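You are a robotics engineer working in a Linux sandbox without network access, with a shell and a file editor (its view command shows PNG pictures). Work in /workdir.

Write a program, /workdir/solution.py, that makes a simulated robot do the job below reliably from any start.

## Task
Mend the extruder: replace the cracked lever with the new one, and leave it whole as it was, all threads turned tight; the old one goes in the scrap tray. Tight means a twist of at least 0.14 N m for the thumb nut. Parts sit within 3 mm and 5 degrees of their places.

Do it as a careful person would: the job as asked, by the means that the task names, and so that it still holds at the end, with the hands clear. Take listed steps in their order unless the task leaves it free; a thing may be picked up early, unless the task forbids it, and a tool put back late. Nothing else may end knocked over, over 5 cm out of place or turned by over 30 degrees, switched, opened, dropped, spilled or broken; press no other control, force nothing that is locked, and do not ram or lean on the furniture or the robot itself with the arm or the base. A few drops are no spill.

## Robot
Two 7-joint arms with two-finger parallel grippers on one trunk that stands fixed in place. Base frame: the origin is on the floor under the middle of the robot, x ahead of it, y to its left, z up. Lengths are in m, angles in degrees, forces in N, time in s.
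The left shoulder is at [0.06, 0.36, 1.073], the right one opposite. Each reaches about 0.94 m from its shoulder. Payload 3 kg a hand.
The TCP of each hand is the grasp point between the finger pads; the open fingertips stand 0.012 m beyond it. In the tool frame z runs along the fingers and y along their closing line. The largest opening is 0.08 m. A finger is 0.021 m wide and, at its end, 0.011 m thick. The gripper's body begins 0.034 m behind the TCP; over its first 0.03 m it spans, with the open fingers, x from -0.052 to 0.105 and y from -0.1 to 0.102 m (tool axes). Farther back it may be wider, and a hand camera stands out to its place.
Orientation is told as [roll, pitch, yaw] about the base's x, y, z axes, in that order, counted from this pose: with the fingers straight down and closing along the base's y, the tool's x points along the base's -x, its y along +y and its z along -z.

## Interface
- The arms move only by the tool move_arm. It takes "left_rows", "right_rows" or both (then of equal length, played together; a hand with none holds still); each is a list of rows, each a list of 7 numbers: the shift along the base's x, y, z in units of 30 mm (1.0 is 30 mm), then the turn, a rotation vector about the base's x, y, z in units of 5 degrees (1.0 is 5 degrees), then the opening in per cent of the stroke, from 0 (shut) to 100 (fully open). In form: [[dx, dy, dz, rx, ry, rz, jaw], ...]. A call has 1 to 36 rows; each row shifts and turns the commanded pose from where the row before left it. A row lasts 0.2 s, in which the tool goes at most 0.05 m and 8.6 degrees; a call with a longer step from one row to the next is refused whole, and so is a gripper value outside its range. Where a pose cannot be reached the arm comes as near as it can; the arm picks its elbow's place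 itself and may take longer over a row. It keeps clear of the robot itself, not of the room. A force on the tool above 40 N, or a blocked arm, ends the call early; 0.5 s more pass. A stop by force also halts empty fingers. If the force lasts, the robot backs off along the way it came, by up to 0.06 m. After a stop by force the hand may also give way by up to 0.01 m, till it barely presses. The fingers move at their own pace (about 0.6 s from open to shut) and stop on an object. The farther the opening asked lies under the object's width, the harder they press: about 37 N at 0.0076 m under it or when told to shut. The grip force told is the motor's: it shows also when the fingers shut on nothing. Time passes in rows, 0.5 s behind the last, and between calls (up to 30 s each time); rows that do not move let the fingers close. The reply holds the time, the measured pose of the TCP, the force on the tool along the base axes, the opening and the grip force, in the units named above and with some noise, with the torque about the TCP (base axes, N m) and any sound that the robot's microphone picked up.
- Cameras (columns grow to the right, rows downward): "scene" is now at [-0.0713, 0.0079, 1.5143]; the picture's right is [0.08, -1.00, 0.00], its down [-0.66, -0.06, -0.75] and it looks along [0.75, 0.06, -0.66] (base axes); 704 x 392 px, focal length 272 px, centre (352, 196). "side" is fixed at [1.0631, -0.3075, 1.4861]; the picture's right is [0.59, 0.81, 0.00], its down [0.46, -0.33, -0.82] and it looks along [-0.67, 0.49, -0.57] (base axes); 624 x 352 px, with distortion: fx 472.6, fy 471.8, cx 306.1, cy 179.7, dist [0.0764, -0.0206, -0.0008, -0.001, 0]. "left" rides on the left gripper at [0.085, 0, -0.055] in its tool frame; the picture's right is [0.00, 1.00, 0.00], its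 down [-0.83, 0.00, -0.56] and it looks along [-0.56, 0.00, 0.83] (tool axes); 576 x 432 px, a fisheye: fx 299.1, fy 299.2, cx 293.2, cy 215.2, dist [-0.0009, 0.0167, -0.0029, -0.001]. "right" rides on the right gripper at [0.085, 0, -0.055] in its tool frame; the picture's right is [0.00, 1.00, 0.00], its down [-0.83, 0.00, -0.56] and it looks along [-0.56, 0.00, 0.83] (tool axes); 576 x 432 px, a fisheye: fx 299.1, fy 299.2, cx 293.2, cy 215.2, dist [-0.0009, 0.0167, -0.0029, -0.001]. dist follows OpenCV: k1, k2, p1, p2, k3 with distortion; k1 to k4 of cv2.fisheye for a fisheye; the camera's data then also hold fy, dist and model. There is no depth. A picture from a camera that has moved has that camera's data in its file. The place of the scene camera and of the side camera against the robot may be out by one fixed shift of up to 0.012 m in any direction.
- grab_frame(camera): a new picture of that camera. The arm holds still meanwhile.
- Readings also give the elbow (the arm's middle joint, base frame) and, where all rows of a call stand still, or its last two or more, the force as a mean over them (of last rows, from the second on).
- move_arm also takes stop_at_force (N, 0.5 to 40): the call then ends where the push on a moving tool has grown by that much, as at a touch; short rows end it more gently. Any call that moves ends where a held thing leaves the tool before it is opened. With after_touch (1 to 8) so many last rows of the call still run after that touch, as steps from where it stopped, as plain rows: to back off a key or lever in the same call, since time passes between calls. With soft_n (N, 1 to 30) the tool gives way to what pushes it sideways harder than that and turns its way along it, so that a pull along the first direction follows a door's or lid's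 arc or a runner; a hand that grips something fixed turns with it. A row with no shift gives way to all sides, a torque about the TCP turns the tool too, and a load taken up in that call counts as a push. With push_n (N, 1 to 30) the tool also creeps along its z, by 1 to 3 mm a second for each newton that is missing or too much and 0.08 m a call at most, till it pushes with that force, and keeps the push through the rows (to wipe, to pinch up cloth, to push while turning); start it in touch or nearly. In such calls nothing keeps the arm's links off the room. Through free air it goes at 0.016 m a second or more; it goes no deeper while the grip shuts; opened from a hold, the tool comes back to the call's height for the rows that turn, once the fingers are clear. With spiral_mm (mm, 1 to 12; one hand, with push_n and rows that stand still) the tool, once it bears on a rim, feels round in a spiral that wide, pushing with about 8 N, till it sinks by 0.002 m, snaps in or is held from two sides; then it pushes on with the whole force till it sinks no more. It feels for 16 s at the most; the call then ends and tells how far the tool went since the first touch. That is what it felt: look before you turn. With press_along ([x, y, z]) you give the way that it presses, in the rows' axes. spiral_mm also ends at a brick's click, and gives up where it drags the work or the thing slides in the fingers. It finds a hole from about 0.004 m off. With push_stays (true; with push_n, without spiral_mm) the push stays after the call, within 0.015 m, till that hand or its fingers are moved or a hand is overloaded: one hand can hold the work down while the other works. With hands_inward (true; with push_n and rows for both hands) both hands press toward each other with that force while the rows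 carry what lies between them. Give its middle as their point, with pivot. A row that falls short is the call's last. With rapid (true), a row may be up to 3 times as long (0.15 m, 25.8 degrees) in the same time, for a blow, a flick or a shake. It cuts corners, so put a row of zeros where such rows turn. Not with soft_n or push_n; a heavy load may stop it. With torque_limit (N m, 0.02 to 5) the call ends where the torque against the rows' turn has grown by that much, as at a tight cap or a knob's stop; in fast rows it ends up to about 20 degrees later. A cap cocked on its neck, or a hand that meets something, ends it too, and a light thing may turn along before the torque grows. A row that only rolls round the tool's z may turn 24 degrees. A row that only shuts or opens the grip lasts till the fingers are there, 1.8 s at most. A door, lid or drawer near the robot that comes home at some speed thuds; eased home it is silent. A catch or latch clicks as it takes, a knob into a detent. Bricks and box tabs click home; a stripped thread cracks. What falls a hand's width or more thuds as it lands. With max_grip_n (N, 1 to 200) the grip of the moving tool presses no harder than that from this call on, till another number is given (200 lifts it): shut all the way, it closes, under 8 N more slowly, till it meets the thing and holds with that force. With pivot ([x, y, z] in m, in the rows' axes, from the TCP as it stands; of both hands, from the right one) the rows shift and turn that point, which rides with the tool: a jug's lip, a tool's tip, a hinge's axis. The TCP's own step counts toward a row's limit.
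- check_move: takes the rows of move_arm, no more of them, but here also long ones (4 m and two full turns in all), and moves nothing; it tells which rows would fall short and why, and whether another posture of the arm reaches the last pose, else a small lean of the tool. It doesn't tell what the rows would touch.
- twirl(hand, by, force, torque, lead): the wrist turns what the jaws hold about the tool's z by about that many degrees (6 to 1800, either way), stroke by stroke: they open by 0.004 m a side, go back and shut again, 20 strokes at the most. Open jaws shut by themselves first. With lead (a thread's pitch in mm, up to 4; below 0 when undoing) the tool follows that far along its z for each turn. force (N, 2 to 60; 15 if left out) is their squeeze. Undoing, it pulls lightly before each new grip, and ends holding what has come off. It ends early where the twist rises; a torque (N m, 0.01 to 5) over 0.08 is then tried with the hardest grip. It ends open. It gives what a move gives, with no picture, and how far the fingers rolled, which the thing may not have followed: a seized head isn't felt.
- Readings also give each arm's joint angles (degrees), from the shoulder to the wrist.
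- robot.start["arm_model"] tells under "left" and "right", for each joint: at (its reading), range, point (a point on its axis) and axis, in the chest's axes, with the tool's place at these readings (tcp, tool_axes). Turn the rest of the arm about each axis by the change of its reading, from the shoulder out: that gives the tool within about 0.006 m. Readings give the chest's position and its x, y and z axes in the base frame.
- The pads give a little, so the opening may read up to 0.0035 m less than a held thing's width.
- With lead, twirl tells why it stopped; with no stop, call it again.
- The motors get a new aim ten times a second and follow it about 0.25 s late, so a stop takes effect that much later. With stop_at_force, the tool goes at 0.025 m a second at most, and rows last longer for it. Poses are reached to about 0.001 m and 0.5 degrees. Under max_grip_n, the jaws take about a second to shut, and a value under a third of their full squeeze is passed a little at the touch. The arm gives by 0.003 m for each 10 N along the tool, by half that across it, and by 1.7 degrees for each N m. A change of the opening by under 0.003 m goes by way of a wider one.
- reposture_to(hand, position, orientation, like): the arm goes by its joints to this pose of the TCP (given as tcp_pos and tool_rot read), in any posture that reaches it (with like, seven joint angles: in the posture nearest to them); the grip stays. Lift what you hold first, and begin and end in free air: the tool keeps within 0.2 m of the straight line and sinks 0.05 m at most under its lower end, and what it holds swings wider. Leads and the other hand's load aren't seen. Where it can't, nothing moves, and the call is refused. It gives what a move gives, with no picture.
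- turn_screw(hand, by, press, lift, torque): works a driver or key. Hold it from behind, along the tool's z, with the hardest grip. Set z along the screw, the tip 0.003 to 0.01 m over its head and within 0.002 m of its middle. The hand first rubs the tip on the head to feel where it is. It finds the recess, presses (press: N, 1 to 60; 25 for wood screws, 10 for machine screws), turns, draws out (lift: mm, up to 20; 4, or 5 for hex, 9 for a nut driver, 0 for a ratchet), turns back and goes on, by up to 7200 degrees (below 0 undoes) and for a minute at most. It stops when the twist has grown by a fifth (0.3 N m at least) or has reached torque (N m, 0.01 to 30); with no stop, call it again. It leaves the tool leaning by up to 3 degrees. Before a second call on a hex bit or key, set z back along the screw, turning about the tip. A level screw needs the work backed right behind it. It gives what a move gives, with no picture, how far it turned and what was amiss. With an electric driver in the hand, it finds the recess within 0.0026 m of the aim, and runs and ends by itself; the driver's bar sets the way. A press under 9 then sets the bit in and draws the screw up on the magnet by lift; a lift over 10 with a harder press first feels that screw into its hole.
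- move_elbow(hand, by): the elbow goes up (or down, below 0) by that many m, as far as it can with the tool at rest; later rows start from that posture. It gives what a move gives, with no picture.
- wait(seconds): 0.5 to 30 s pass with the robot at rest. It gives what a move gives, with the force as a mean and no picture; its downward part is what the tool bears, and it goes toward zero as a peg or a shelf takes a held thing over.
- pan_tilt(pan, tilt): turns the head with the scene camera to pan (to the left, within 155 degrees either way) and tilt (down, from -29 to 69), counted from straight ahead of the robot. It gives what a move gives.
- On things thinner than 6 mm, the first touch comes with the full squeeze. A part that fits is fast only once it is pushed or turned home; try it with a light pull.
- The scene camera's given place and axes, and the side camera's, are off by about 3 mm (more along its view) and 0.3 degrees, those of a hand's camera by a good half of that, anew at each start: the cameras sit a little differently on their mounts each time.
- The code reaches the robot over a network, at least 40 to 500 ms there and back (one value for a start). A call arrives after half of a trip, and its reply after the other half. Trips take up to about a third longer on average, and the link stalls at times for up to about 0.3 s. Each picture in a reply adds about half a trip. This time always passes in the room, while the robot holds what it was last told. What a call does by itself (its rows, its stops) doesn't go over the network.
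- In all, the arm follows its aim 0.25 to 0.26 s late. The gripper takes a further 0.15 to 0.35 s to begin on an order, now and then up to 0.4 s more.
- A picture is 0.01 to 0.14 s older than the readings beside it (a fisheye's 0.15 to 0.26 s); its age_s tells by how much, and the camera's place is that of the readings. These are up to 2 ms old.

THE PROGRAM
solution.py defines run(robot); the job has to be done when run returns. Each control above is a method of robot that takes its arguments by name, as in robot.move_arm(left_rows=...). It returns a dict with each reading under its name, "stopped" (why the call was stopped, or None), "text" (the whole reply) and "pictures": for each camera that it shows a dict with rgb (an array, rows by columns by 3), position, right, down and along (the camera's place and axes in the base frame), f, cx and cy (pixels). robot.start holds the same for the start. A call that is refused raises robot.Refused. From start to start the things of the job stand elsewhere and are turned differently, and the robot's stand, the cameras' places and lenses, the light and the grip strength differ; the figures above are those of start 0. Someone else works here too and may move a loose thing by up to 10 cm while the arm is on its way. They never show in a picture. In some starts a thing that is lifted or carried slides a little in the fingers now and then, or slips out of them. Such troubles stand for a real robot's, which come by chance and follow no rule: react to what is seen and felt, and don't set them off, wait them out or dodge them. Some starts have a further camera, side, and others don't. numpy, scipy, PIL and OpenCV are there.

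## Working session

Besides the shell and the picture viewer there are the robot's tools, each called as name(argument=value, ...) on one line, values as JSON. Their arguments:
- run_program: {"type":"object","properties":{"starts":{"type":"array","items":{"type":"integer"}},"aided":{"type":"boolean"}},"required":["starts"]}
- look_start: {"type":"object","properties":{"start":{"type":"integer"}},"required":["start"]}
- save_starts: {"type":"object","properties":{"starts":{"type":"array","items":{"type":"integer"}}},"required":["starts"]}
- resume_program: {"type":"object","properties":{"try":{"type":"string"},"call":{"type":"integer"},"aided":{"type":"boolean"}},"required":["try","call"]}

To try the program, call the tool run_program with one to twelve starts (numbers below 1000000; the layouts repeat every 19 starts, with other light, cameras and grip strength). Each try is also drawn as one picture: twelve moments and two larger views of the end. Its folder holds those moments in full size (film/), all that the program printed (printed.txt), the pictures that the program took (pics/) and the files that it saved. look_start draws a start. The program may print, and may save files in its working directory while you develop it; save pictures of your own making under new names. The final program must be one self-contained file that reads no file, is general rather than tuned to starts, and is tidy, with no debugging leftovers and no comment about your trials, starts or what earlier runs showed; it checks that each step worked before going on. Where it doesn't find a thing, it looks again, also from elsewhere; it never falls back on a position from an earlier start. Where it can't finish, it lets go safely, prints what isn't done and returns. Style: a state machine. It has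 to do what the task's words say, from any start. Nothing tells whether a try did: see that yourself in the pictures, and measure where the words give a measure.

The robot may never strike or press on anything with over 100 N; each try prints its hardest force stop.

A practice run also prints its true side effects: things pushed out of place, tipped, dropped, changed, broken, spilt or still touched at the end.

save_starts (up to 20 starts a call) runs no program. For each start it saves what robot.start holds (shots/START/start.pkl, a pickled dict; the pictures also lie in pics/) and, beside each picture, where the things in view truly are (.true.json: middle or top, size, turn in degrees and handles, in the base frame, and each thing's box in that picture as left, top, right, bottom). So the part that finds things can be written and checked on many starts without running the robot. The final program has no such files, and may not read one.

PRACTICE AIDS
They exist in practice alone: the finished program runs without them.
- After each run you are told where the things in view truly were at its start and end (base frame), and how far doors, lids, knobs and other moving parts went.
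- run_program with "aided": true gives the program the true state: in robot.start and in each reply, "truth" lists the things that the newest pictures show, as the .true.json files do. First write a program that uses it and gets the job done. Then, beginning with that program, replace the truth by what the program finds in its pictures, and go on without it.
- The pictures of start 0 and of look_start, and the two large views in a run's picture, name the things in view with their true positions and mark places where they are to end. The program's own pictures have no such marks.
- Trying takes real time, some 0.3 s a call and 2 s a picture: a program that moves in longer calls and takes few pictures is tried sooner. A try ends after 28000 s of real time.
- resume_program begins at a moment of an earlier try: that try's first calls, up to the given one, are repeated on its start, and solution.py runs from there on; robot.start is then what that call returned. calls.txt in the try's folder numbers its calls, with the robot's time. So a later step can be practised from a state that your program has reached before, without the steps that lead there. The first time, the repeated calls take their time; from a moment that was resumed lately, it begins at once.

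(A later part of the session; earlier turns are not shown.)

View /workdir/v/a.png

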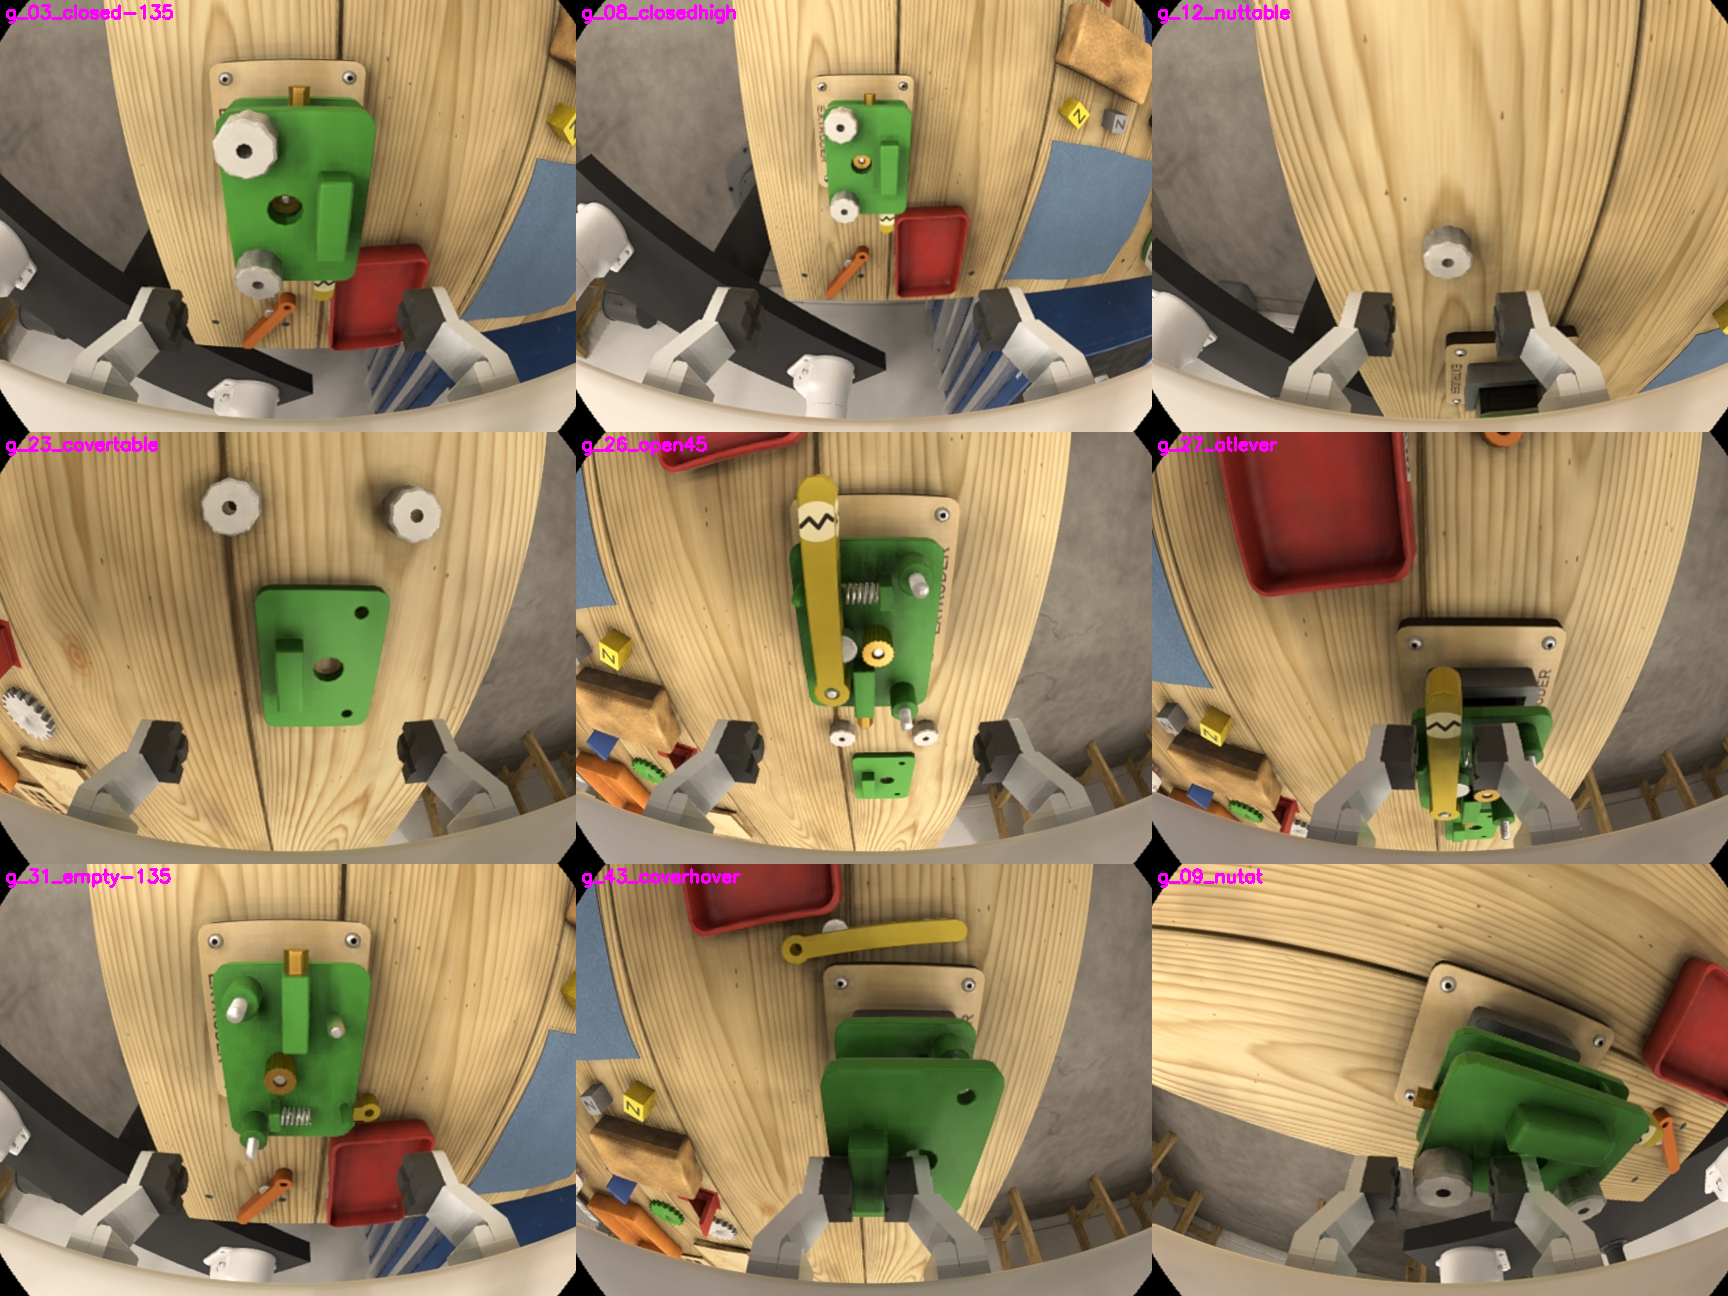

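```bash
cd /workdir; grep -n "twirl" dev/e*.py | cut -c1-220; for r in 004_start2 005_start2 006_start0 007_start0; do echo == $r; grep -v '^\(left\|right\|chest\|head\)' runs/$r/printed.txt | cut -c1-230 | head -48; done
```

```text
dev/e2.py:13:            a.r=robot.twirl(hand='right',by=-720,force=15,lead=-1.0); a.show('twirl'); a.grab(f'nut{i}_tw{k}')
dev/e3.py:14:        a.r=robot.twirl(hand='right',by=-1800,force=15,lead=-0.8); a.show('twirl')
dev/e4.py:14:            a.r=robot.twirl(hand='left',by=-1800,force=15,lead=-0.8); a.show('twirl')
dev/e5.py:42:    a.r=robot.twirl(hand='left',by=360,force=15,lead=0.8,torque=0.2); brief('twirl'); print(a.r['text'][-400:])
== 004_start2
above t 2.8 p [0.6403, -0.0606, 1.0397] rot [0.0, 0.1, 45.0] F [0.2, -0.5, 0.5] T [0.0, -0.01, 0.0] gap 0.034 gf 0.1 j [15.7, 20.3, 13.3, 96.3, -5.1, 64.1, -14.5] stop None pics []
    TEXT: right joints allow a turn about the tool's z of: [140.0, -220.0]
above t 4.6 p [0.6419, -0.0612, 1.0006] rot [-0.1, 0.1, 44.9] F [-0.7, -0.2, -0.3] T [-0.03, 0.0, 0.0] gap 0.034 gf 0.0 j [15.8, 22.5, 13.0, 99.0, -5.8, 59.3, -14.1] stop None pics []
    TEXT: right joints allow a turn about the tool's z of: [140.0, -220.0]
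at t 6.1 p [0.6406, -0.0611, 0.9866] rot [0.2, -0.2, 44.9] F [-0.4, 0.7, 0.1] T [-0.02, 0.03, -0.01] gap 0.034 gf 0.1 j [15.7, 23.1, 13.0, 100.3, -5.7, 57.1, -14.1] stop None pics []
    TEXT: right joints allow a turn about the tool's z of: [140.0, -220.0]
twirl t 76.2 p [0.6404, -0.0609, 0.9873] rot [-0.2, 0.1, -114.0] F [-0.1, -0.6, -0.2] T [-0.03, 0.02, -0.01] gap 0.0318 gf 0.0 j [-10.9, 30.0, 44.6, 99.3, -23.6, 60.6, -204.3] stop None pics []
    TEXT: fingers rolled: -561.0 | strokes: 7
[([0.641, -0.061, 0.98], 65.0), ([0.598, -0.103, 0.979], -135.0)]
twirl t 140.6 p [0.6424, -0.0569, 0.9886] rot [-0.3, 0.6, -113.8] F [0.1, 0.0, 0.1] T [0.0, 0.0, 0.0] gap 0.031 gf 0.1 j [-11.1, 30.7, 45.2, 98.6, -23.9, 60.7, -204.3] stop None pics []
    TEXT: fingers rolled: -378.0 | strokes: 5
[([0.641, -0.061, 0.981], 75.0), ([0.598, -0.103, 0.979], -135.0)]
twirl t 208.6 p [0.6417, -0.0582, 0.9899] rot [-0.4, 0.7, -112.7] F [0.4, 1.3, -0.2] T [0.0, 0.02, 0.0] gap 0.0317 gf 0.0 j [-11.6, 30.5, 45.6, 98.9, -23.7, 60.6, -205.5] stop None pics []
    TEXT: fingers rolled: -390.0 | strokes: 6
[([0.641, -0.061, 0.982], 96.0), ([0.598, -0.103, 0.979], -135.0)]
twirl t 228.0 p [0.6396, -0.0639, 0.9948] rot [-0.4, 0.7, -112.6] F [0.5, -0.5, 0.0] T [0.01, -0.01, 0.01] gap 0.02 gf 13.3 j [-12.4, 29.2, 45.7, 99.8, -22.7, 60.6, -206.4] stop it has come off its thread and is still held pics []
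    TEXT: fingers rolled: -180.0 | strokes: 2 | stopped: it has come off its thread and is still held
[([0.641, -0.061, 0.987], -83.0), ([0.598, -0.103, 0.979], -135.0)]
lift t 230.0 p [0.6401, -0.0647, 1.0246] rot [-0.5, 0.7, -112.7] F [-0.2, 0.1, -0.4] T [0.04, 0.01, 0.0] gap 0.0195 gf 43.3 j [-13.1, 27.3, 46.9, 97.9, -21.0, 64.0, -207.5] stop None pics []
    TEXT: right joints allow a turn about the tool's z of: [340.0, -20.0]
down t 235.9 p [0.649, -0.0801, 1.0261] rot [-0.3, 0.9, -88.0] F [-0.6, -0.5, -0.3] T [0.03, -0.01, 0.02] gap 0.0189 gf 43.1 j [-29.7, 88.7, 108.7, 92.1, -87.1, 108.0, -208.7] stop None pics []
    TEXT: right hand out of reach, approached as far as the arm can: row 1 (row 1: joint 7 at its end (1 is at the shoulder); short by 0.009 m and 8.0 degrees) | right joints allow a turn about the tool's z of: [330.0, 0.0]
above t 241.6 p [0.649, -0.0801, 1.0261] rot [-0.3, 0.9, -88.0] F [-0.1, -0.8, -0.3] T [0.01, 0.01, -0.01] gap 0.0332 gf 0.0 j [-29.7, 88.7, 108.7, 92.1, -87.1, 108.0, -208.7] stop None pics []
    TEXT: right hand out of reach, approached as far as the arm can: row 1 (row 1: joint 7 at its end (1 is at the shoulder); short by 0.003 m and 8.0 degrees) | right joints allow a turn about the tool's z of: [330.0, 0.0]
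above t 242.8 p [0.649, -0.0801, 1.0261] rot [-0.3, 0.9, -88.0] F [0.5, 0.6, 0.8] T [0.01, 0.01, 0.02] gap 0.0332 gf 0.1 j [-29.7, 88.7, 108.7, 92.1, -87.1, 108.0, -208.7] stop None pics []
    TEXT: right hand out of reach, approached as far as the arm can: row 1 (row 1: joint 7 at its end (1 is at the shoulder); short by 0.004 m and 8.0 degrees) | right joints allow a turn about the tool's z of: [330.0, 0.0]
at t 244.0 p [0.649, -0.0801, 1.0261] rot [-0.3, 0.9, -88.0] F [0.2, 0.1, -0.5] T [0.0, 0.0, 0.02] gap 0.0332 gf 0.1 j [-29.7, 88.7, 108.7, 92.1, -87.1, 108.0, -208.7] stop None pics []
    TEXT: right hand out of reach, approached as far as the arm can: row 1 (row 1: joint 7 at its end (1 is at the shoulder); short by 0.004 m and 8.0 degrees) | right joints allow a turn about the tool's z of: [330.0, 0.0]
twirl t 249.0 p [0.649, -0.0801, 1.0261] rot [-0.3, 0.9, -88.0] F [0.6, 1.0, -0.2] T [0.02, 0.0, 0.01] gap 0.001 gf 0.1 j [-29.7, 88.7, 108.7, 92.1, -87.1, 108.0, -208.7] stop the jaws are shut, and hold nothing pics []
    TEXT: fingers rolled: 0.0 | strokes: 0 | stopped: the jaws are shut, and hold nothing
[([0.687, 0.064, 0.906], -130.0), ([0.598, -0.103, 0.979], -135.0)]
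lift t 251.1 p [0.6491, -0.0801, 1.046] rot [-0.3, 0.9, -88.0] F [0.1, 0.8, -0.1] T [0.01, 0.01, 0.0] gap 0.001 gf 0.1 j [-28.1, 89.0, 111.6, 90.5, -87.9, 110.9, -208.9] stop None pics []
    TEXT: right hand out of reach, approached as far as the arm can: row 1 (row 1: joint 7 at its end (1 is at the shoulder); short by 0.01 m and 0.0 degrees) | right joints allow a turn about the tool's z of: [330.0, 0.0]
down t 256.2 p [0.6488, -0.0799, 1.0461] rot [-0.3, 0.9, -88.0] F [-0.5, -0.5, -0.3] T [0.0, 0.03, 0.04] gap 0.001 gf 0.1 j [-28.1, 89.0, 111.6, 90.5, -87.9, 110.9, -208.9] stop None pics []
    TEXT: right hand out of reach, approached as far as the arm can: row 1 (row 1: joint 7 at its end (1 is at the shoulder); short by 0.01 m and 8.0 degrees) | right joints allow a turn about the tool's z of: [330.0, 0.0]
== 005_start2
over t 193.2 p [0.6504, -0.0799, 0.9907] rot [1.4, -0.5, 85.8] F [-3.5, 0.0, 1.5] T [-0.02, 0.04, -0.06] gap 0.0035 gf 44.9 j [8.0, 24.3, 19.6, 98.7, -7.9, 59.6, -55.6] stop stopped in row 3 (right hand): the force on the tool pas
    TEXT: right joints allow a turn about the tool's z of: [180.0, -180.0] | stops so far: 3, the hardest at 67 N | stopped in row 3 (right hand): the force on the tool passed its limit at 43 N (the readings are from after the sto
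down t 194.6 p [0.6504, -0.0797, 0.9908] rot [0.8, -0.3, 85.2] F [1.0, -0.8, -0.7] T [0.09, 0.11, -0.1] gap 0.0032 gf 44.7 j [8.2, 23.9, 19.4, 99.2, -8.3, 58.9, -54.8] stop stopped in row 2 (right hand): the force on the tool chan
    TEXT: right joints allow a turn about the tool's z of: [180.0, -180.0] | stops so far: 3, the hardest at 67 N | stopped in row 2 (right hand): the force on the tool changed by as much as was asked; the commanded pose now lies 
    TRUE extruder cover [0.631, -0.094, 0.975] -136.0 0 [0.967, 0.984]
    TRUE thumb nut [0.641, -0.061, 0.981] 33.0 0 [0.975, 0.987]
    TRUE thumb nut [0.598, -0.103, 0.979] -133.0 0 [0.973, 0.985]
at t 205.0 p [0.5986, -0.103, 0.9876] rot [0.0, 0.0, 44.9] F [-0.5, 0.1, 0.2] T [0.05, 0.01, 0.0] gap 0.0337 gf 0.1 j [12.1, 13.8, 14.1, 113.9, -4.1, 52.8, -16.6] stop None pics []
    TEXT: right joints allow a turn about the tool's z of: [140.0, -220.0] | stops so far: 3, the hardest at 67 N
twirl t 272.1 p [0.5986, -0.1023, 0.99] rot [0.1, 0.5, -116.9] F [-0.6, 0.3, 0.1] T [0.02, 0.0, 0.02] gap 0.0317 gf 0.1 j [-11.5, 16.5, 39.3, 113.9, -12.7, 53.3, -209.0] stop None pics []
    TEXT: stops so far: 3, the hardest at 67 N | fingers rolled: -920.0 | strokes: 6
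    TRUE thumb nut [0.641, -0.061, 0.981] 42.0 0 [0.975, 0.987]
    TRUE thumb nut [0.598, -0.103, 0.981] 63.0 0 [0.975, 0.987]
twirl t 330.7 p [0.5982, -0.1035, 0.9964] rot [-0.4, 0.2, -135.1] F [-0.1, -0.3, -0.3] T [0.01, 0.01, 0.0] gap 0.0195 gf 11.7 j [-7.8, 15.2, 35.2, 113.4, -10.2, 54.3, -192.5] stop it has come off its thread and is still held pics 
    TEXT: stops so far: 3, the hardest at 67 N | fingers rolled: -700.0 | strokes: 5 | stopped: it has come off its thread and is still held
    TRUE thumb nut [0.641, -0.061, 0.981] 42.0 0 [0.975, 0.987]
    TRUE thumb nut [0.598, -0.103, 0.988] 44.0 1 [0.981, 0.994]
lift t 332.3 p [0.5981, -0.1032, 1.0265] rot [-0.4, 0.2, -135.1] F [1.0, -0.2, -0.5] T [0.0, -0.01, -0.03] gap 0.0189 gf 44.5 j [-8.4, 12.9, 35.8, 111.5, -8.4, 58.1, -193.7] stop None pics []
    TEXT: right joints allow a turn about the tool's z of: [320.0, -40.0] | stops so far: 3, the hardest at 67 N
over t 340.4 p [0.6999, -0.172, 0.949] rot [1.6, -0.9, 45.0] F [0.5, 0.2, 0.4] T [0.0, 0.04, -0.04] gap 0.0189 gf 44.2 j [6.4, 28.0, 11.0, 98.3, -4.1, 54.1, -26.5] stop stopped in row 6 (right hand): the force on the tool passed i
    TEXT: right joints allow a turn about the tool's z of: [160.0, -210.0] | stops so far: 4, the hardest at 67 N | stopped in row 6 (right hand): the force on the tool passed its limit at 42 N (the readings are from after the sto
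down t 341.9 p [0.7005, -0.1723, 0.9498] rot [0.9, -0.7, 45.2] F [1.2, -0.3, 1.9] T [0.13, 0.09, -0.02] gap 0.0189 gf 44.4 j [6.8, 28.0, 10.7, 98.3, -4.9, 54.1, -26.1] stop stopped in row 2 (right hand): the force on the tool chan
    TEXT: right joints allow a turn about the tool's z of: [170.0, -210.0] | stops so far: 4, the hardest at 67 N | stopped in row 2 (right hand): the force on the tool changed by as much as was asked; the commanded pose now lies 
    TRUE extruder cover [0.63, -0.093, 0.975] -135.0 0 [0.967, 0.984]
    TRUE thumb nut [0.641, -0.061, 0.981] 42.0 0 [0.975, 0.987]
    TRUE thumb nut [0.7, -0.173, 0.906] -136.0 0 [0.9, 0.912]
rib t 370.5 p [0.6413, -0.1038, 0.9879] rot [-0.1, -0.2, 44.9] F [-2.5, 2.2, 0.6] T [-0.01, 0.01, 0.0] gap 0.011 gf 19.2 j [12.6, 19.9, 12.4, 104.9, -5.2, 55.5, -17.7] stop None pics []
    TEXT: right joints allow a turn about the tool's z of: [140.0, -220.0] | stops so far: 4, the hardest at 67 N
lift t 373.4 p [0.6409, -0.1027, 0.9936] rot [-0.1, 0.4, 45.0] F [-0.8, 1.9, 0.0] T [0.02, 0.02, 0.06] gap 0.011 gf 19.4 j [12.7, 19.8, 12.4, 104.0, -5.3, 57.0, -17.7] stop stopped in row 5 (right hand): the force on the tool chan
    TEXT: right joints allow a turn about the tool's z of: [140.0, -220.0] | stops so far: 4, the hardest at 67 N | stopped in row 5 (right hand): the force on the tool changed by as much as was asked; the commanded pose now lies 
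    TRUE extruder cover [0.631, -0.093, 0.98] -135.0 6 [0.967, 0.993]
over t 376.9 p [0.6556, -0.0886, 0.9909] rot [0.7, 1.7, 45.6] F [-4.0, -0.3, -0.2] T [0.03, 0.1, -0.05] gap 0.011 gf 19.4 j [13.6, 24.1, 12.5, 97.7, -5.8, 60.7, -17.6] stop stopped in row 2 (right hand): the force on the tool pass
    TEXT: right joints allow a turn about the tool's z of: [140.0, -220.0] | stops so far: 6, the hardest at 67 N | stopped in row 2 (right hand): the force on the tool passed its limit at 40 N (the readings are from after the sto
down t 378.3 p [0.6558, -0.0887, 0.9912] rot [0.6, 1.8, 45.4] F [-2.1, -1.1, 0.1] T [0.07, 0.01, 0.04] gap 0.011 gf 19.4 j [13.7, 24.2, 12.5, 97.5, -5.9, 60.9, -17.3] stop stopped in row 2 (right hand): the force on the tool chang
    TEXT: right joints allow a turn about the tool's z of: [140.0, -220.0] | stops so far: 6, the hardest at 67 N | stopped in row 2 (right hand): the force on the tool changed by as much as was asked; the commanded pose now lies 
    TRUE extruder cover [0.631, -0.093, 0.975] -134.0 0 [0.967, 0.984]
    TRUE thumb nut [0.641, -0.061, 0.981] 35.0 0 [0.975, 0.987]
    TRUE thumb nut [0.7, -0.173, 0.906] -136.0 0 [0.9, 0.912]
    TRUE extruder cover [0.631, -0.093, 0.975] -134.0 0 [0.967, 0.984]
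    TRUE drive gear [0.628, -0.09, 0.96] -135.0 0 [0.954, 0.966]
    TRUE cracked lever [0.627, -0.115, 0.96] -135.0 0 [0.954, 0.966]
[{'name': 'new lever', 'centre': [0.719, 0.044, 0.906], 'size': [0.091, 0.019, 0.012], 'yaw': -66.0, 'tilt': 0, 'foot_top_z': [0.9, 0.912]}, {'name': 'extruder cover', 'centre': [0.631, -0.093, 0.975], 'size': [0.08, 0.056, 0.017]
== 006_start0
at t 4.2 p [0.6772, 0.1171, 0.9881] rot [-0.1, -0.2, 44.9] F [-0.3, -0.3, -0.1] T [0.0, 0.04, 0.03] gap 0.0331 gf 0.1 j [13.4, 24.5, 9.3, 97.6, -4.7, 58.1, 69.3] stop None pics []
    TEXT: left joints allow a turn about the tool's z of: [300.0, -50.0]
twirl t 73.6 p [0.6759, 0.1164, 0.9893] rot [0.1, -0.4, 75.2] F [0.1, -0.2, -0.8] T [-0.03, 0.02, -0.01] gap 0.0316 gf 0.0 j [23.6, 24.2, -2.3, 97.4, 0.7, 58.6, 96.4] stop None pics []
    TEXT: fingers rolled: -751.0 | strokes: 6
    TRUE thumb nut [0.676, 0.116, 0.981] -104.0 0 [0.975, 0.987]
    TRUE thumb nut [0.634, 0.074, 0.979] -135.0 0 [0.973, 0.985]
twirl t 132.8 p [0.6763, 0.116, 0.9953] rot [0.4, 0.4, 85.3] F [-0.3, -0.1, 0.5] T [0.0, 0.02, 0.02] gap 0.0195 gf 12.7 j [26.2, 24.0, -5.5, 96.9, 3.2, 59.5, 104.8] stop it has come off its thread and is still held pics []
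    TEXT: fingers rolled: -730.0 | strokes: 5 | stopped: it has come off its thread and is still held
    TRUE thumb nut [0.676, 0.116, 0.987] -95.0 0 [0.981, 0.993]
    TRUE thumb nut [0.634, 0.074, 0.979] -135.0 0 [0.973, 0.985]
lift t 134.0 p [0.677, 0.116, 1.0255] rot [0.4, 0.5, 85.3] F [0.6, -0.1, 0.4] T [0.05, -0.03, 0.01] gap 0.0192 gf 37.1 j [26.3, 22.5, -5.6, 94.6, 3.0, 63.3, 105.0] stop None pics []
    TEXT: left joints allow a turn about the tool's z of: [340.0, -20.0]
over t 142.5 p [0.7191, 0.199, 0.9243] rot [-0.2, 0.2, -134.9] F [0.5, -0.1, 0.5] T [0.04, 0.04, -0.01] gap 0.0192 gf 37.1 j [-3.0, 33.1, 19.7, 95.6, -13.6, 53.6, -113.1] stop None pics []
    TEXT: left joints allow a turn about the tool's z of: [110.0, -270.0]
down t 144.2 p [0.7196, 0.1984, 0.9141] rot [0.2, -0.1, -134.9] F [0.3, -0.7, 2.0] T [0.02, 0.02, -0.06] gap 0.0192 gf 37.1 j [-3.1, 34.0, 19.7, 95.9, -13.6, 52.3, -113.1] stop stopped in row 6 (left hand): the force on the tool c
    TEXT: left joints allow a turn about the tool's z of: [110.0, -270.0] | stopped in row 6 (left hand): the force on the tool changed by as much as was asked; the commanded pose now lies on the row's line, as far along as the to
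    TRUE extruder cover [0.666, 0.083, 0.975] -135.0 0 [0.967, 0.984]
    TRUE thumb nut [0.719, 0.199, 0.906] 45.0 0 [0.9, 0.912]
    TRUE thumb nut [0.634, 0.074, 0.979] -135.0 0 [0.973, 0.985]
at t 155.7 p [0.6335, 0.0718, 0.9883] rot [0.3, 0.0, 45.1] F [1.2, -0.4, 0.1] T [-0.02, 0.01, 0.03] gap 0.034 gf 0.0 j [7.4, 22.1, 21.6, 102.7, -9.6, 57.3, 77.9] stop None pics []
    TEXT: left joints allow a turn about the tool's z of: [310.0, -40.0]
twirl t 230.3 p [0.6336, 0.0736, 0.9922] rot [-0.5, 0.4, 64.8] F [-0.4, 0.7, -0.6] T [-0.03, 0.0, 0.0] gap 0.0315 gf 0.1 j [7.0, 21.3, 21.6, 103.5, -8.8, 56.4, 96.9] stop None pics []
    TEXT: fingers rolled: -920.0 | strokes: 6
    TRUE thumb nut [0.719, 0.199, 0.906] 45.0 0 [0.9, 0.912]
    TRUE thumb nut [0.634, 0.074, 0.981] 65.0 0 [0.975, 0.987]
twirl t 283.1 p [0.6338, 0.0737, 1.0007] rot [0.2, 0.5, 64.7] F [-0.4, 0.4, -0.6] T [0.07, -0.01, -0.02] gap 0.0192 gf 13.8 j [-8.6, 24.9, 39.8, 101.9, -17.5, 59.9, 102.2] stop it has come off its thread and is still held pics []
    TEXT: fingers rolled: -540.0 | strokes: 4 | stopped: it has come off its thread and is still held
    TRUE thumb nut [0.719, 0.199, 0.906] 45.0 0 [0.9, 0.912]
    TRUE thumb nut [0.634, 0.074, 0.987] -116.0 0 [0.981, 0.993]
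lift t 284.3 p [0.6331, 0.0741, 1.0311] rot [0.1, 0.5, 64.7] F [0.1, -0.5, -0.2] T [0.03, -0.02, 0.01] gap 0.0193 gf 36.7 j [-8.9, 22.7, 40.3, 100.0, -15.6, 63.3, 101.1] stop None pics []
    TEXT: left joints allow a turn about the tool's z of: [330.0, -20.0]
over t 292.2 p [0.7512, 0.1678, 0.9248] rot [0.0, -0.2, -135.1] F [0.2, 0.0, -0.5] T [0.01, -0.01, 0.03] gap 0.0193 gf 36.6 j [-24.5, 56.2, 58.4, 81.0, -48.7, 70.0, -96.0] stop None pics []
    TEXT: left joints allow a turn about the tool's z of: [120.0, -230.0]
down t 293.6 p [0.7517, 0.1678, 0.9205] rot [-0.1, -0.2, -135.1] F [0.2, -0.7, -0.3] T [-0.01, -0.02, -0.01] gap 0.0193 gf 36.7 j [-24.2, 56.5, 58.0, 81.0, -48.8, 69.6, -96.0] stop stopped in row 4 (left hand): the force on the to
    TEXT: left joints allow a turn about the tool's z of: [120.0, -230.0] | stopped in row 4 (left hand): the force on the tool changed by as much as was asked; the commanded pose now lies on the row's line, as far along as the to
    TRUE extruder cover [0.667, 0.083, 0.975] -135.0 0 [0.967, 0.984]
    TRUE thumb nut [0.719, 0.199, 0.906] 45.0 0 [0.9, 0.912]
    TRUE thumb nut [0.752, 0.168, 0.906] 45.0 0 [0.9, 0.912]
rib t 312.1 p [0.676, 0.0724, 0.9865] rot [0.3, 0.0, 45.0] F [-5.2, 2.9, 0.9] T [0.08, 0.0, 0.0] gap 0.0112 gf 17.8 j [-4.3, 32.6, 36.1, 91.9, -21.0, 62.7, 82.2] stop None pics []
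    TEXT: left joints allow a turn about the tool's z of: [310.0, -40.0]
lift t 314.4 p [0.6765, 0.0725, 1.0163] rot [0.1, 0.0, 45.0] F [-0.3, -0.7, 0.2] T [0.02, 0.0, 0.0] gap 0.0112 gf 17.5 j [-4.5, 30.7, 36.5, 90.1, -19.5, 65.8, 81.3] stop None pics []
    TEXT: left joints allow a turn about the tool's z of: [310.0, -40.0]
    TRUE extruder cover [0.668, 0.083, 1.006] -135.0 1 [0.997, 1.015]
over t 318.4 p [0.8012, 0.2184, 0.9319] rot [-0.1, 0.0, 44.8] F [-0.2, 0.3, -0.2] T [-0.02, 0.0, -0.02] gap 0.0112 gf 17.9 j [-9.0, 50.3, 30.7, 69.1, -25.2, 66.9, 67.0] stop None pics []
    TEXT: left joints allow a turn about the tool's z of: [290.0, -60.0]
down t 320.4 p [0.7994, 0.2168, 0.9194] rot [-0.1, -0.1, 44.8] F [-0.9, 0.3, 0.9] T [-0.01, -0.03, 0.01] gap 0.0112 gf 17.8 j [-8.9, 50.7, 30.2, 70.2, -25.4, 65.3, 67.3] stop stopped in row 7 (left hand): the force on the tool cha
    TEXT: left joints allow a turn about the tool's z of: [290.0, -60.0] | stopped in row 7 (left hand): the force on the tool changed by as much as was asked; the commanded pose now lies on the row's line, as far along as the too
    TRUE extruder cover [0.79, 0.228, 0.908] -135.0 0 [0.9, 0.917]
== 007_start0
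arrive 5.6 [-1.1  1.4 29.3] [-0.2, -0.3, 159.9] F [0.1, 1.4, 0.0] T [0.03, -0.01, 0.01] gap 0.0336 0.0 j7 -173.4  [] [(0.979, -135.0, 0)]
wait 6.7 [-1.2  1.4 29.6] [-0.1, -0.2, 160.2] F [0.1, -0.1, -0.3] T [0.01, 0.0, -0.01] gap 0.0336 0.0 j7 -173.2  ['left_mean force: [-0.05, -0.22, 0.18]', 'right_mean force: [0.33, 0.21, 0.13]'] [(0.979, -135.0, 0)]
wait 7.7 [-1.2  1.4 29.5] [-0.1, -0.2, 160.2] F [0.8, -0.4, -0.4] T [-0.01, 0.01, 0.0] gap 0.0336 0.2 j7 -173.2  ['left_mean force: [-0.04, -0.05, -0.23]', 'right_mean force: [0.25, -0.03, 0.03]'] [(0.979, -135.0, 0)]
wait 8.8 [-1.2  1.4 29.5] [-0.1, -0.2, 160.2] F [0.2, -0.7, 0.4] T [-0.02, -0.03, 0.0] gap 0.0336 0.0 j7 -173.2  ['left_mean force: [-0.04, 0.06, 0.06]', 'right_mean force: [-0.23, 0.14, 0.13]'] [(0.979, -135.0, 0)]
wait 9.9 [-1.2  1.4 29.5] [-0.1, -0.2, 160.2] F [0.1, 0.8, -0.4] T [0.0, 0.02, 0.0] gap 0.0336 0.1 j7 -173.2  ['left_mean force: [0.02, -0.03, -0.11]', 'right_mean force: [0.0, -0.01, 0.06]'] [(0.979, -135.0, 0)]
down 10.7 [-1.3  0.7  0.9] [-0.1, -0.2, 160.2] F [0.1, -0.5, 0.3] T [0.03, -0.03, 0.02] gap 0.0336 0.0 j7 -172.6  [] [(0.979, -135.0, 0)]
wait 11.7 [-1.2  1.1  0.5] [-0.1, -0.2, 160.2] F [-0.2, -0.5, -0.3] T [-0.02, 0.0, 0.0] gap 0.0336 0.1 j7 -172.7  ['left_mean force: [0.24, 0.02, 0.14]', 'right_mean force: [-0.13, -0.26, -0.3]'] [(0.979, -135.0, 0)]
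wait 12.8 [-1.2  1.1  0.5] [-0.1, -0.2, 160.2] F [0.3, 0.5, -0.6] T [-0.02, -0.02, -0.03] gap 0.0336 0.1 j7 -172.7  ['left_mean force: [-0.29, -0.17, 0.17]', 'right_mean force: [0.21, 0.1, -0.12]'] [(0.979, -135.0, 0)]
wait 13.9 [-1.2  1.1  0.5] [-0.1, -0.2, 160.2] F [0.5, 0.3, 0.1] T [0.01, 0.0, 0.02] gap 0.0336 0.0 j7 -172.7  ['left_mean force: [-0.01, -0.07, -0.01]', 'right_mean force: [0.06, 0.28, 0.29]'] [(0.979, -135.0, 0)]
corr 14.8 [ 0.4  0.1 -0.6] [0.0, 0.1, 159.8] F [0.4, -1.2, 0.2] T [-0.01, 0.02, 0.04] gap 0.0336 0.0 j7 -173.0  [] [(0.979, -135.0, 0)]
corr 15.8 [ 0.5  0.1 -0.4] [0.0, 0.2, 159.8] F [0.2, -0.6, 0.3] T [-0.02, -0.01, 0.01] gap 0.0336 0.0 j7 -173.0  [] [(0.979, -135.0, 0)]
shut 17.6 [ 0.4 -0.2 -0.3] [0.1, 0.2, 160.1] F [-0.3, -0.9, 0.1] T [0.04, -0.01, 0.08] gap 0.0197 21.7 j7 -172.7  ['left_mean force: [-0.1, -0.29, -0.08]', 'right_mean force: [-0.01, -0.18, -0.08]'] [(0.979, -135.0, 0)]
break 18.4 [ 0.4 -0.2 -0.3] [0.0, 0.2, 160.4] F [-1.4, 1.3, 0.2] T [-0.04, -0.02, -0.08] gap 0.0197 21.7 j7 -172.4  [] [(0.979, -134.0, 0)]
break 19.2 [ 0.4 -0.2 -0.3] [0.0, 0.2, 160.8] F [0.5, -0.3, 0.2] T [0.0, -0.04, -0.08] gap 0.0197 21.7 j7 -172.0  [] [(0.979, -134.0, 0)]
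break 19.9 [ 0.4 -0.2 -0.3] [0.0, 0.2, 161.2] F [-0.3, 0.2, 0.3] T [0.02, 0.0, -0.07] gap 0.0197 22.2 j7 -171.7  [] [(0.979, -134.0, 0)]
break 20.7 [ 0.4 -0.2 -0.3] [0.0, 0.2, 161.8] F [-0.1, 0.8, 0.4] T [-0.04, -0.08, -0.05] gap 0.0197 21.9 j7 -171.1  [] [(0.979, -133.0, 0)]
break 21.5 [ 0.4 -0.2 -0.3] [0.0, 0.2, 162.2] F [-0.2, 0.9, -0.1] T [-0.16, -0.01, -0.07] gap 0.0197 21.0 j7 -170.7  [] [(0.979, -132.0, 0)]
break 22.3 [ 0.4 -0.2 -0.3] [0.0, 0.2, 162.8] F [-0.8, 0.3, 1.4] T [-0.11, -0.01, -0.05] gap 0.0197 21.8 j7 -170.1  [] [(0.979, -132.0, 0)]
turned 26.6 [-0.5 -0.1  0.2] [-0.1, 0.1, 80.3] F [-3.0, 0.7, -5.6] T [0.05, -0.02, 0.0] gap 0.0196 21.3 j7 95.4  ['left_mean force: [-3.46, 0.77, -5.54]', 'right_mean force: [-0.06, 0.02, 0.0]'] [(0.98, 149.0, 0)]
back 30.4 [ 0.5 -0.2  0. ] [-0.2, 0.2, 160.0] F [-0.4, 0.0, -0.3] T [0.03, -0.01, 0.01] gap 0.0334 0.1 j7 -172.5  [] [(0.98, 148.0, 0)]
shut 32.0 [ 0.3 -0.4  0. ] [-0.1, 0.1, 160.1] F [-1.0, -0.5, 0.2] T [0.0, -0.01, -0.05] gap 0.02 21.5 j7 -172.5  ['left_mean force: [-0.04, -0.38, -0.09]', 'right_mean force: [0.07, 0.09, -0.17]'] [(0.98, 148.0, 0)]
turned 35.5 [-0.3 -0.5  0.8] [0.2, 0.2, 80.2] F [-4.2, 0.2, -5.9] T [-0.04, -0.01, 0.03] gap 0.02 21.8 j7 95.2  ['left_mean force: [-3.73, 0.39, -5.34]', 'right_mean force: [-0.09, 0.15, -0.2]'] [(0.98, 69.0, 0)]
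back 39.5 [-0.1 -0.6  1.3] [0.0, 0.0, 160.0] F [0.2, 0.0, -0.5] T [0.0, -0.02, -0.01] gap 0.0338 0.1 j7 -172.8  [] [(0.98, 69.0, 0)]
shut 41.1 [ 0.  -0.2  1.2] [0.0, 0.0, 160.0] F [0.2, 0.9, 0.1] T [-0.01, 0.04, 0.01] gap 0.0201 21.6 j7 -172.8  ['left_mean force: [0.25, 0.28, -0.06]', 'right_mean force: [0.08, -0.22, 0.05]'] [(0.98, 69.0, 0)]
turned 44.7 [-0.2 -0.4  1.8] [0.1, -0.1, 80.2] F [-4.7, 2.2, -3.9] T [0.0, -0.02, -0.04] gap 0.0201 21.3 j7 95.4  ['left_mean force: [-4.59, 1.55, -3.41]', 'right_mean force: [-0.24, 0.24, -0.04]'] [(0.981, -11.0, 0)]
back 48.4 [ 0.3 -0.3  0.9] [0.1, 0.1, 159.9] F [0.7, -0.6, -0.9] T [0.04, 0.0, 0.0] gap 0.034 0.0 j7 -173.0  [] [(0.981, -10.0, 0)]
shut 51.3 [ 0.4 -0.3  0.8] [0.1, 0.1, 160.1] F [0.3, -0.3, 0.8] T [0.03, 0.01, 0.0] gap 0.0198 21.2 j7 -172.9  ['left_mean force: [-0.11, 0.02, 0.03]', 'right_mean force: [-0.13, 0.12, -0.03]'] [(0.981, -11.0, 0)]
turned 54.9 [-0.3 -0.7  1.4] [0.2, 0.2, 80.4] F [-2.9, 0.8, -4.3] T [0.02, -0.04, 0.04] gap 0.0198 21.1 j7 95.4  ['left_mean force: [-3.35, 0.43, -4.92]', 'right_mean force: [-0.08, 0.16, 0.29]'] [(0.981, -91.0, 0)]
back 58.9 [-0.1 -0.1  2.1] [0.0, 0.1, 159.8] F [-0.3, -0.4, 0.4] T [0.0, 0.0, -0.02] gap 0.0337 0.1 j7 -172.4  [] [(0.981, -91.0, 0)]
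shut 60.8 [ 0.  -0.3  2.1] [0.1, 0.1, 159.9] F [0.2, 0.1, 0.1] T [0.01, 0.02, -0.01] gap 0.0192 21.4 j7 -172.4  ['left_mean force: [0.03, -0.05, -0.07]', 'right_mean force: [0.19, 0.0, -0.07]'] [(0.981, -91.0, 0)]
turned 64.4 [-0.4 -0.4  2.8] [0.1, 0.3, 80.4] F [-4.9, 1.7, -2.5] T [-0.03, 0.02, -0.01] gap 0.0192 21.2 j7 95.2  ['left_mean force: [-4.73, 1.1, -3.15]', 'right_mean force: [0.35, -0.1, -0.13]'] [(0.982, -171.0, 0)]
back 68.4 [-0.4 -0.2  3.2] [0.2, 0.3, 159.9] F [-0.5, 0.1, 0.6] T [0.0, -0.02, 0.0] gap 0.0333 0.1 j7 -172.4  [] [(0.982, -171.0, 0)]
shut 70.6 [-0.4 -0.1  3.1] [0.2, 0.3, 160.0] F [-0.3, -1.3, 0.1] T [-0.02, -0.01, 0.0] gap 0.0196 21.7 j7 -172.3  ['left_mean force: [-0.12, 0.12, 0.13]', 'right_mean force: [0.0, -0.11, -0.07]'] [(0.982, -171.0, 0)]
turned 74.1 [-0.1  0.1  4.8] [0.1, 0.2, 80.0] F [-0.2, -0.5, -0.7] T [-0.01, -0.03, 0.02] gap 0.0192 20.9 j7 95.0  ['left_mean force: [-0.25, 0.22, 0.07]', 'right_mean force: [0.02, -0.01, -0.17]'] [(0.984, 112.0, 0)]
pull 75.3 [0.  0.5 7.2] [0.1, 0.2, 79.9] F [-0.6, 0.0, 0.0] T [0.03, -0.01, -0.01] gap 0.0192 20.9 j7 95.1  ['left_mean force: [0.27, 0.15, -0.13]', 'right_mean force: [-0.02, 0.16, -0.03]'] [(0.986, 112.0, 0)]
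off 76.5 [ 0.8  0.3 18.3] [0.1, 0.2, 80.0] F [0.5, 0.2, -0.9] T [-0.01, 0.0, -0.01] gap 0.0192 21.0 j7 95.2  ['left_mean force: [-0.01, -0.15, 0.18]', 'right_mean force: [-0.14, -0.03, 0.11]'] [(0.997, 112.0, 0)]
touch 78.9 [-0.1  0.8  3.4] [0.2, 0.3, 79.9] F [-3.9, 0.5, 0.1] T [0.02, 0.01, -0.01] gap 0.0192 21.1 j7 94.9 stopped in row 9 (left hand): the force on the tool changed by as much as was asked; the commanded pose now lies on the 
on 83.8 [-0.8  0.4  2.9] [0.3, 0.2, 160.2] F [-3.0, -0.6, 2.0] T [-0.07, -0.01, -0.01] gap 0.0197 11.0 j7 -172.2  ['left_mean force: [-3.44, 0.42, 1.54]', 'right_mean force: [-0.13, -0.05, -0.23]'] [(0.982, -165.0, 0)]
back 87.8 [0.  0.1 1.6] [0.1, 0.0, 80.3] F [0.4, 0.1, -0.2] T [0.0, -0.03, 0.0] gap 0.0336 0.1 j7 95.9  [] [(0.982, -165.0, 0)]
shut 89.7 [-0.3  0.1  1.8] [0.1, 0.1, 80.2] F [0.1, 0.3, 0.1] T [0.0, -0.02, -0.04] gap 0.0198 10.0 j7 95.8  ['left_mean force: [-0.2, 0.12, 0.24]', 'right_mean force: [0.03, 0.02, 0.06]'] [(0.982, -165.0, 0)]
on 93.1 [-0.3  0.1  1.3] [0.3, 0.0, 159.6] F [-3.8, 0.5, -0.5] T [0.01, 0.02, -0.06] gap 0.0198 9.8 j7 -172.4  ['left_mean force: [-3.29, 0.35, -0.04]', 'right_mean force: [-0.02, 0.08, -0.02]'] [(0.981, -87.0, 0)]
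back 97.1 [-0.3 -0.1  1.1] [0.1, 0.1, 80.1] F [0.1, -0.3, 0.4] T [-0.01, 0.0, 0.02] gap 0.0339 0.1 j7 95.3  [] [(0.981, -87.0, 0)]
shut 98.8 [-0.3  0.2  1.1] [0.1, 0.1, 80.0] F [0.4, 0.0, 0.1] T [0.01, -0.02, 0.01] gap 0.0206 5.6 j7 95.3  ['left_mean force: [-0.02, -0.05, 0.13]', 'right_mean force: [0.02, 0.14, 0.08]'] [(0.981, -87.0, 0)]
on 102.2 [-0.4  0.1  0.7] [-0.1, -0.1, 159.6] F [-2.7, 0.9, 0.9] T [0.04, -0.01, -0.03] gap 0.0206 6.2 j7 -172.4  ['left_mean force: [-3.3, 1.62, -0.44]', 'right_mean force: [0.03, -0.24, -0.03]'] [(0.98, -7.0, 0)]
back 106.2 [ 0.8 -0.   0.2] [0.1, 0.3, 80.0] F [0.2, 0.2, 0.0] T [-0.01, -0.02, -0.02] gap 0.0333 0.0 j7 95.5  [] [(0.98, -7.0, 0)]
shut 108.0 [-0.4 -0.1  0.3] [0.2, 0.3, 79.9] F [-3.7, 0.1, 0.3] T [-0.02, 0.0, 0.01] gap 0.0205 6.6 j7 95.5  ['left_mean force: [-1.32, 0.3, 0.28]', 'right_mean force: [0.06, -0.06, 0.01]'] [(0.98, -7.0, 0)]
on 111.4 [-0.7 -0.1 -0.2] [-0.1, 0.1, 160.1] F [-0.1, 1.5, 0.4] T [-0.03, -0.03, -0.03] gap 0.0205 6.8 j7 -172.1  ['left_mean force: [-0.19, 1.02, -0.2]', 'right_mean force: [-0.1, 0.18, 0.07]'] [(0.98, 75.0, 0)]
back 115.3 [-0.5 -0.7 -0.8] [0.1, 0.2, 79.9] F [0.3, 0.0, 0.0] T [0.05, -0.02, -0.04] gap 0.0334 0.0 j7 95.2  [] [(0.98, 75.0, 0)]
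```

```bash
cd /workdir; cat dev/e5.py; head -c 1500 runs/008_start0/calls.txt
```

```text
def run(robot):
    a=Arm2(robot,'left')
    c=np.array([0.6664,0.0834,0])
    E=lambda u,v,z: np.array([*(c+Rz(-135)@[u,v,0])[:2],z])
    def brief(tag):
        r=a.r; print(tag,r['time_s'],np.round((a.p-n)*1000,1),r['left_tool_rot'],'F',r['left_wrist_force'],'T',r['left_torque'],'gap',r['left_finger_gap'],r['left_gripper_force'],'j7',r['left_joint angles'][6],(r['stopped'] or '')[:150], [l for l in r['text'].split('\n') if 'sound' in l or 'mean' in l or 'reach' in l or 'rolled' in l],[(t['centre'][2],t['yaw'],t['tilt']) for t in r['truth'] if t['name']=='thumb nut'][:1])
    n=E(-0.03,-0.016,0.987)
    p0=a.p
    a.to(n+[0,0,0.03],-200,jaw=42,hold=0); brief('arrive')
    for k in range(4):
        a.r=robot.wait(seconds=0.5); brief('wait')
    a.rows([[0,0,-1,0,0,0,42]]); brief('down')
    for k in range(3):
        a.r=robot.wait(seconds=0.5); brief('wait')
    for k in range(2):
        a.to(n,-200,hold=1); brief('corr')
    a.grab('at')
    Z=lambda jaw:[0,0,0,0,0,0,jaw]
    roll=lambda deg,jaw,m=12:[[0,0,0,0,0,deg/m/5,jaw]]*m
    dz=lambda d,jaw:[0,0,d/0.03,0,0,0,jaw]
    a.rows([Z(0)],max_grip_n=25); brief('shut')
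    for k in range(6):
        a.rows([[0,0,0,0,0,0.5/5,0]]); brief('break')
    a.rows([[0,0,0,0,0,-3/5,0]])
    for k in range(9):
        a.rows([dz(0.002,0)]+roll(280,0)+[Z(0)]*2); brief('turned')
        if a.r['left_wrist_force'][2]>-1.5:
            a.rows([dz(0.003,0),Z(0),Z(0)]); brief('pull')
            if a.r['left_wrist_force'][2]>-2.5: break
            a.rows([dz(-0.003,0)])
        a.rows([dz(-0.0014,0),Z(42)]+roll(-280,42)+[Z(42)]); brief('back')
        a.rows([Z(0)]); brief('shut')
    a.rows([dz(0.01,0),Z(0),Z(0)]); brief('off'); a.grab('off')
    a.rows([dz(-0.002,0)]*10,stop_at_force=3); brief('touch'); a.grab('touch')
    a.rows([dz(-0.001,0)],max_grip_n=10)
    for k in range(9):
        a.rows(roll(-280,0)+[Z(0)]*2,torque_limit=0.1); brief('on')
        if a.r['stopped']: break
        a.rows([Z(42),dz(-0.0006,42)]+roll(280,42)+[Z(42)]); brief('back')
        a.rows([Z(0)]); brief('shut')
    a.rows([Z(42)]); y=a.yaw; a.rows(roll(60-y,42)); a.to([n[0],n[1],0.987],60); brief('ready')
    a.r=robot.twirl(hand='left',by=360,force=15,lead=0.8,torque=0.2); brief('twirl'); print(a.r['text'][-400:])
    a.jaw=42; a.to([n[0],n[1],0.987],60)
    a.rows([Z(0)],max_grip_n=200); brief('shut')
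    for k in range(25):
        a.rows([[0,0,0,0,0,-(1 if k<5 else 4)/5,0],Z(0),Z(0)]); brief('tight')
    a.rows([Z(42)])
1 2.4 s move_arm
2 3.5 s wait
3 3.5 s grab_frame
4 6.0 s move_arm
5 7.0 s wait
6 7.1 s grab_frame
7 9.5 s move_arm
8 10.6 s wait
9 10.7 s grab_frame
10 13.1 s move_arm
11 14.2 s wait
12 14.2 s grab_frame
13 16.7 s move_arm
14 17.8 s wait
15 17.8 s grab_frame
16 20.4 s move_arm
17 21.5 s wait
18 21.6 s grab_frame
19 25.1 s move_arm
20 26.2 s wait
21 26.2 s grab_frame
22 28.9 s move_arm
23 30.0 s wait
24 30.1 s grab_frame
25 31.4 s move_arm
26 32.5 s wait
27 32.6 s grab_frame
28 35.2 s move_arm
29 36.1 s move_arm
30 37.1 s move_arm
31 38.1 s move_arm
32 39.1 s move_arm
33 40.1 s wait
34 40.2 s grab_frame
35 45.0 s move_arm
36 49.0 s move_arm
37 53.7 s move_arm
38 57.7 s move_arm
39 62.5 s move_arm
40 66.2 s move_arm
41 71.0 s move_arm
42 74.8 s move_arm
43 79.6 s move_arm
44 80.8 s move_arm
45 81.5 s move_arm
46 82.6 s wait
47 82.7 s grab_frame
48 88.9 s move_arm
49 90.0 s move_arm
50 91.3 s move_arm
51 92.5 s move_arm
52 93.6 s wait
53 93.7 s grab_frame
54 94.5 s move_arm
55 95.6 s wait
56 95.6 s grab_frame
57 97.1 s move_arm
58 100.2 s move_arm
59 101.2 s move_arm
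60 102.2 s wait
61 102.3 s grab_frame
62 107.2 s move_arm
63 111.0 s move_arm
64 115.8 s move_arm
65 119.6 s move_arm
66 124.4 s move_arm
67 128.2 s move_arm
68 133.1 s move_arm
69 136.9 s move_arm
70 141.5 s move_arm
71 142.7 s move_arm
72 143.4 s move_arm
73 144.5 s wait
74 144.6 s grab_frame
75 150.8 s move_arm
76 152.0 s move_arm
77 153.3 s move_arm
78 154.5 s move_arm
79 155.6 s wait
80 155.6 s grab_frame
81 15
```

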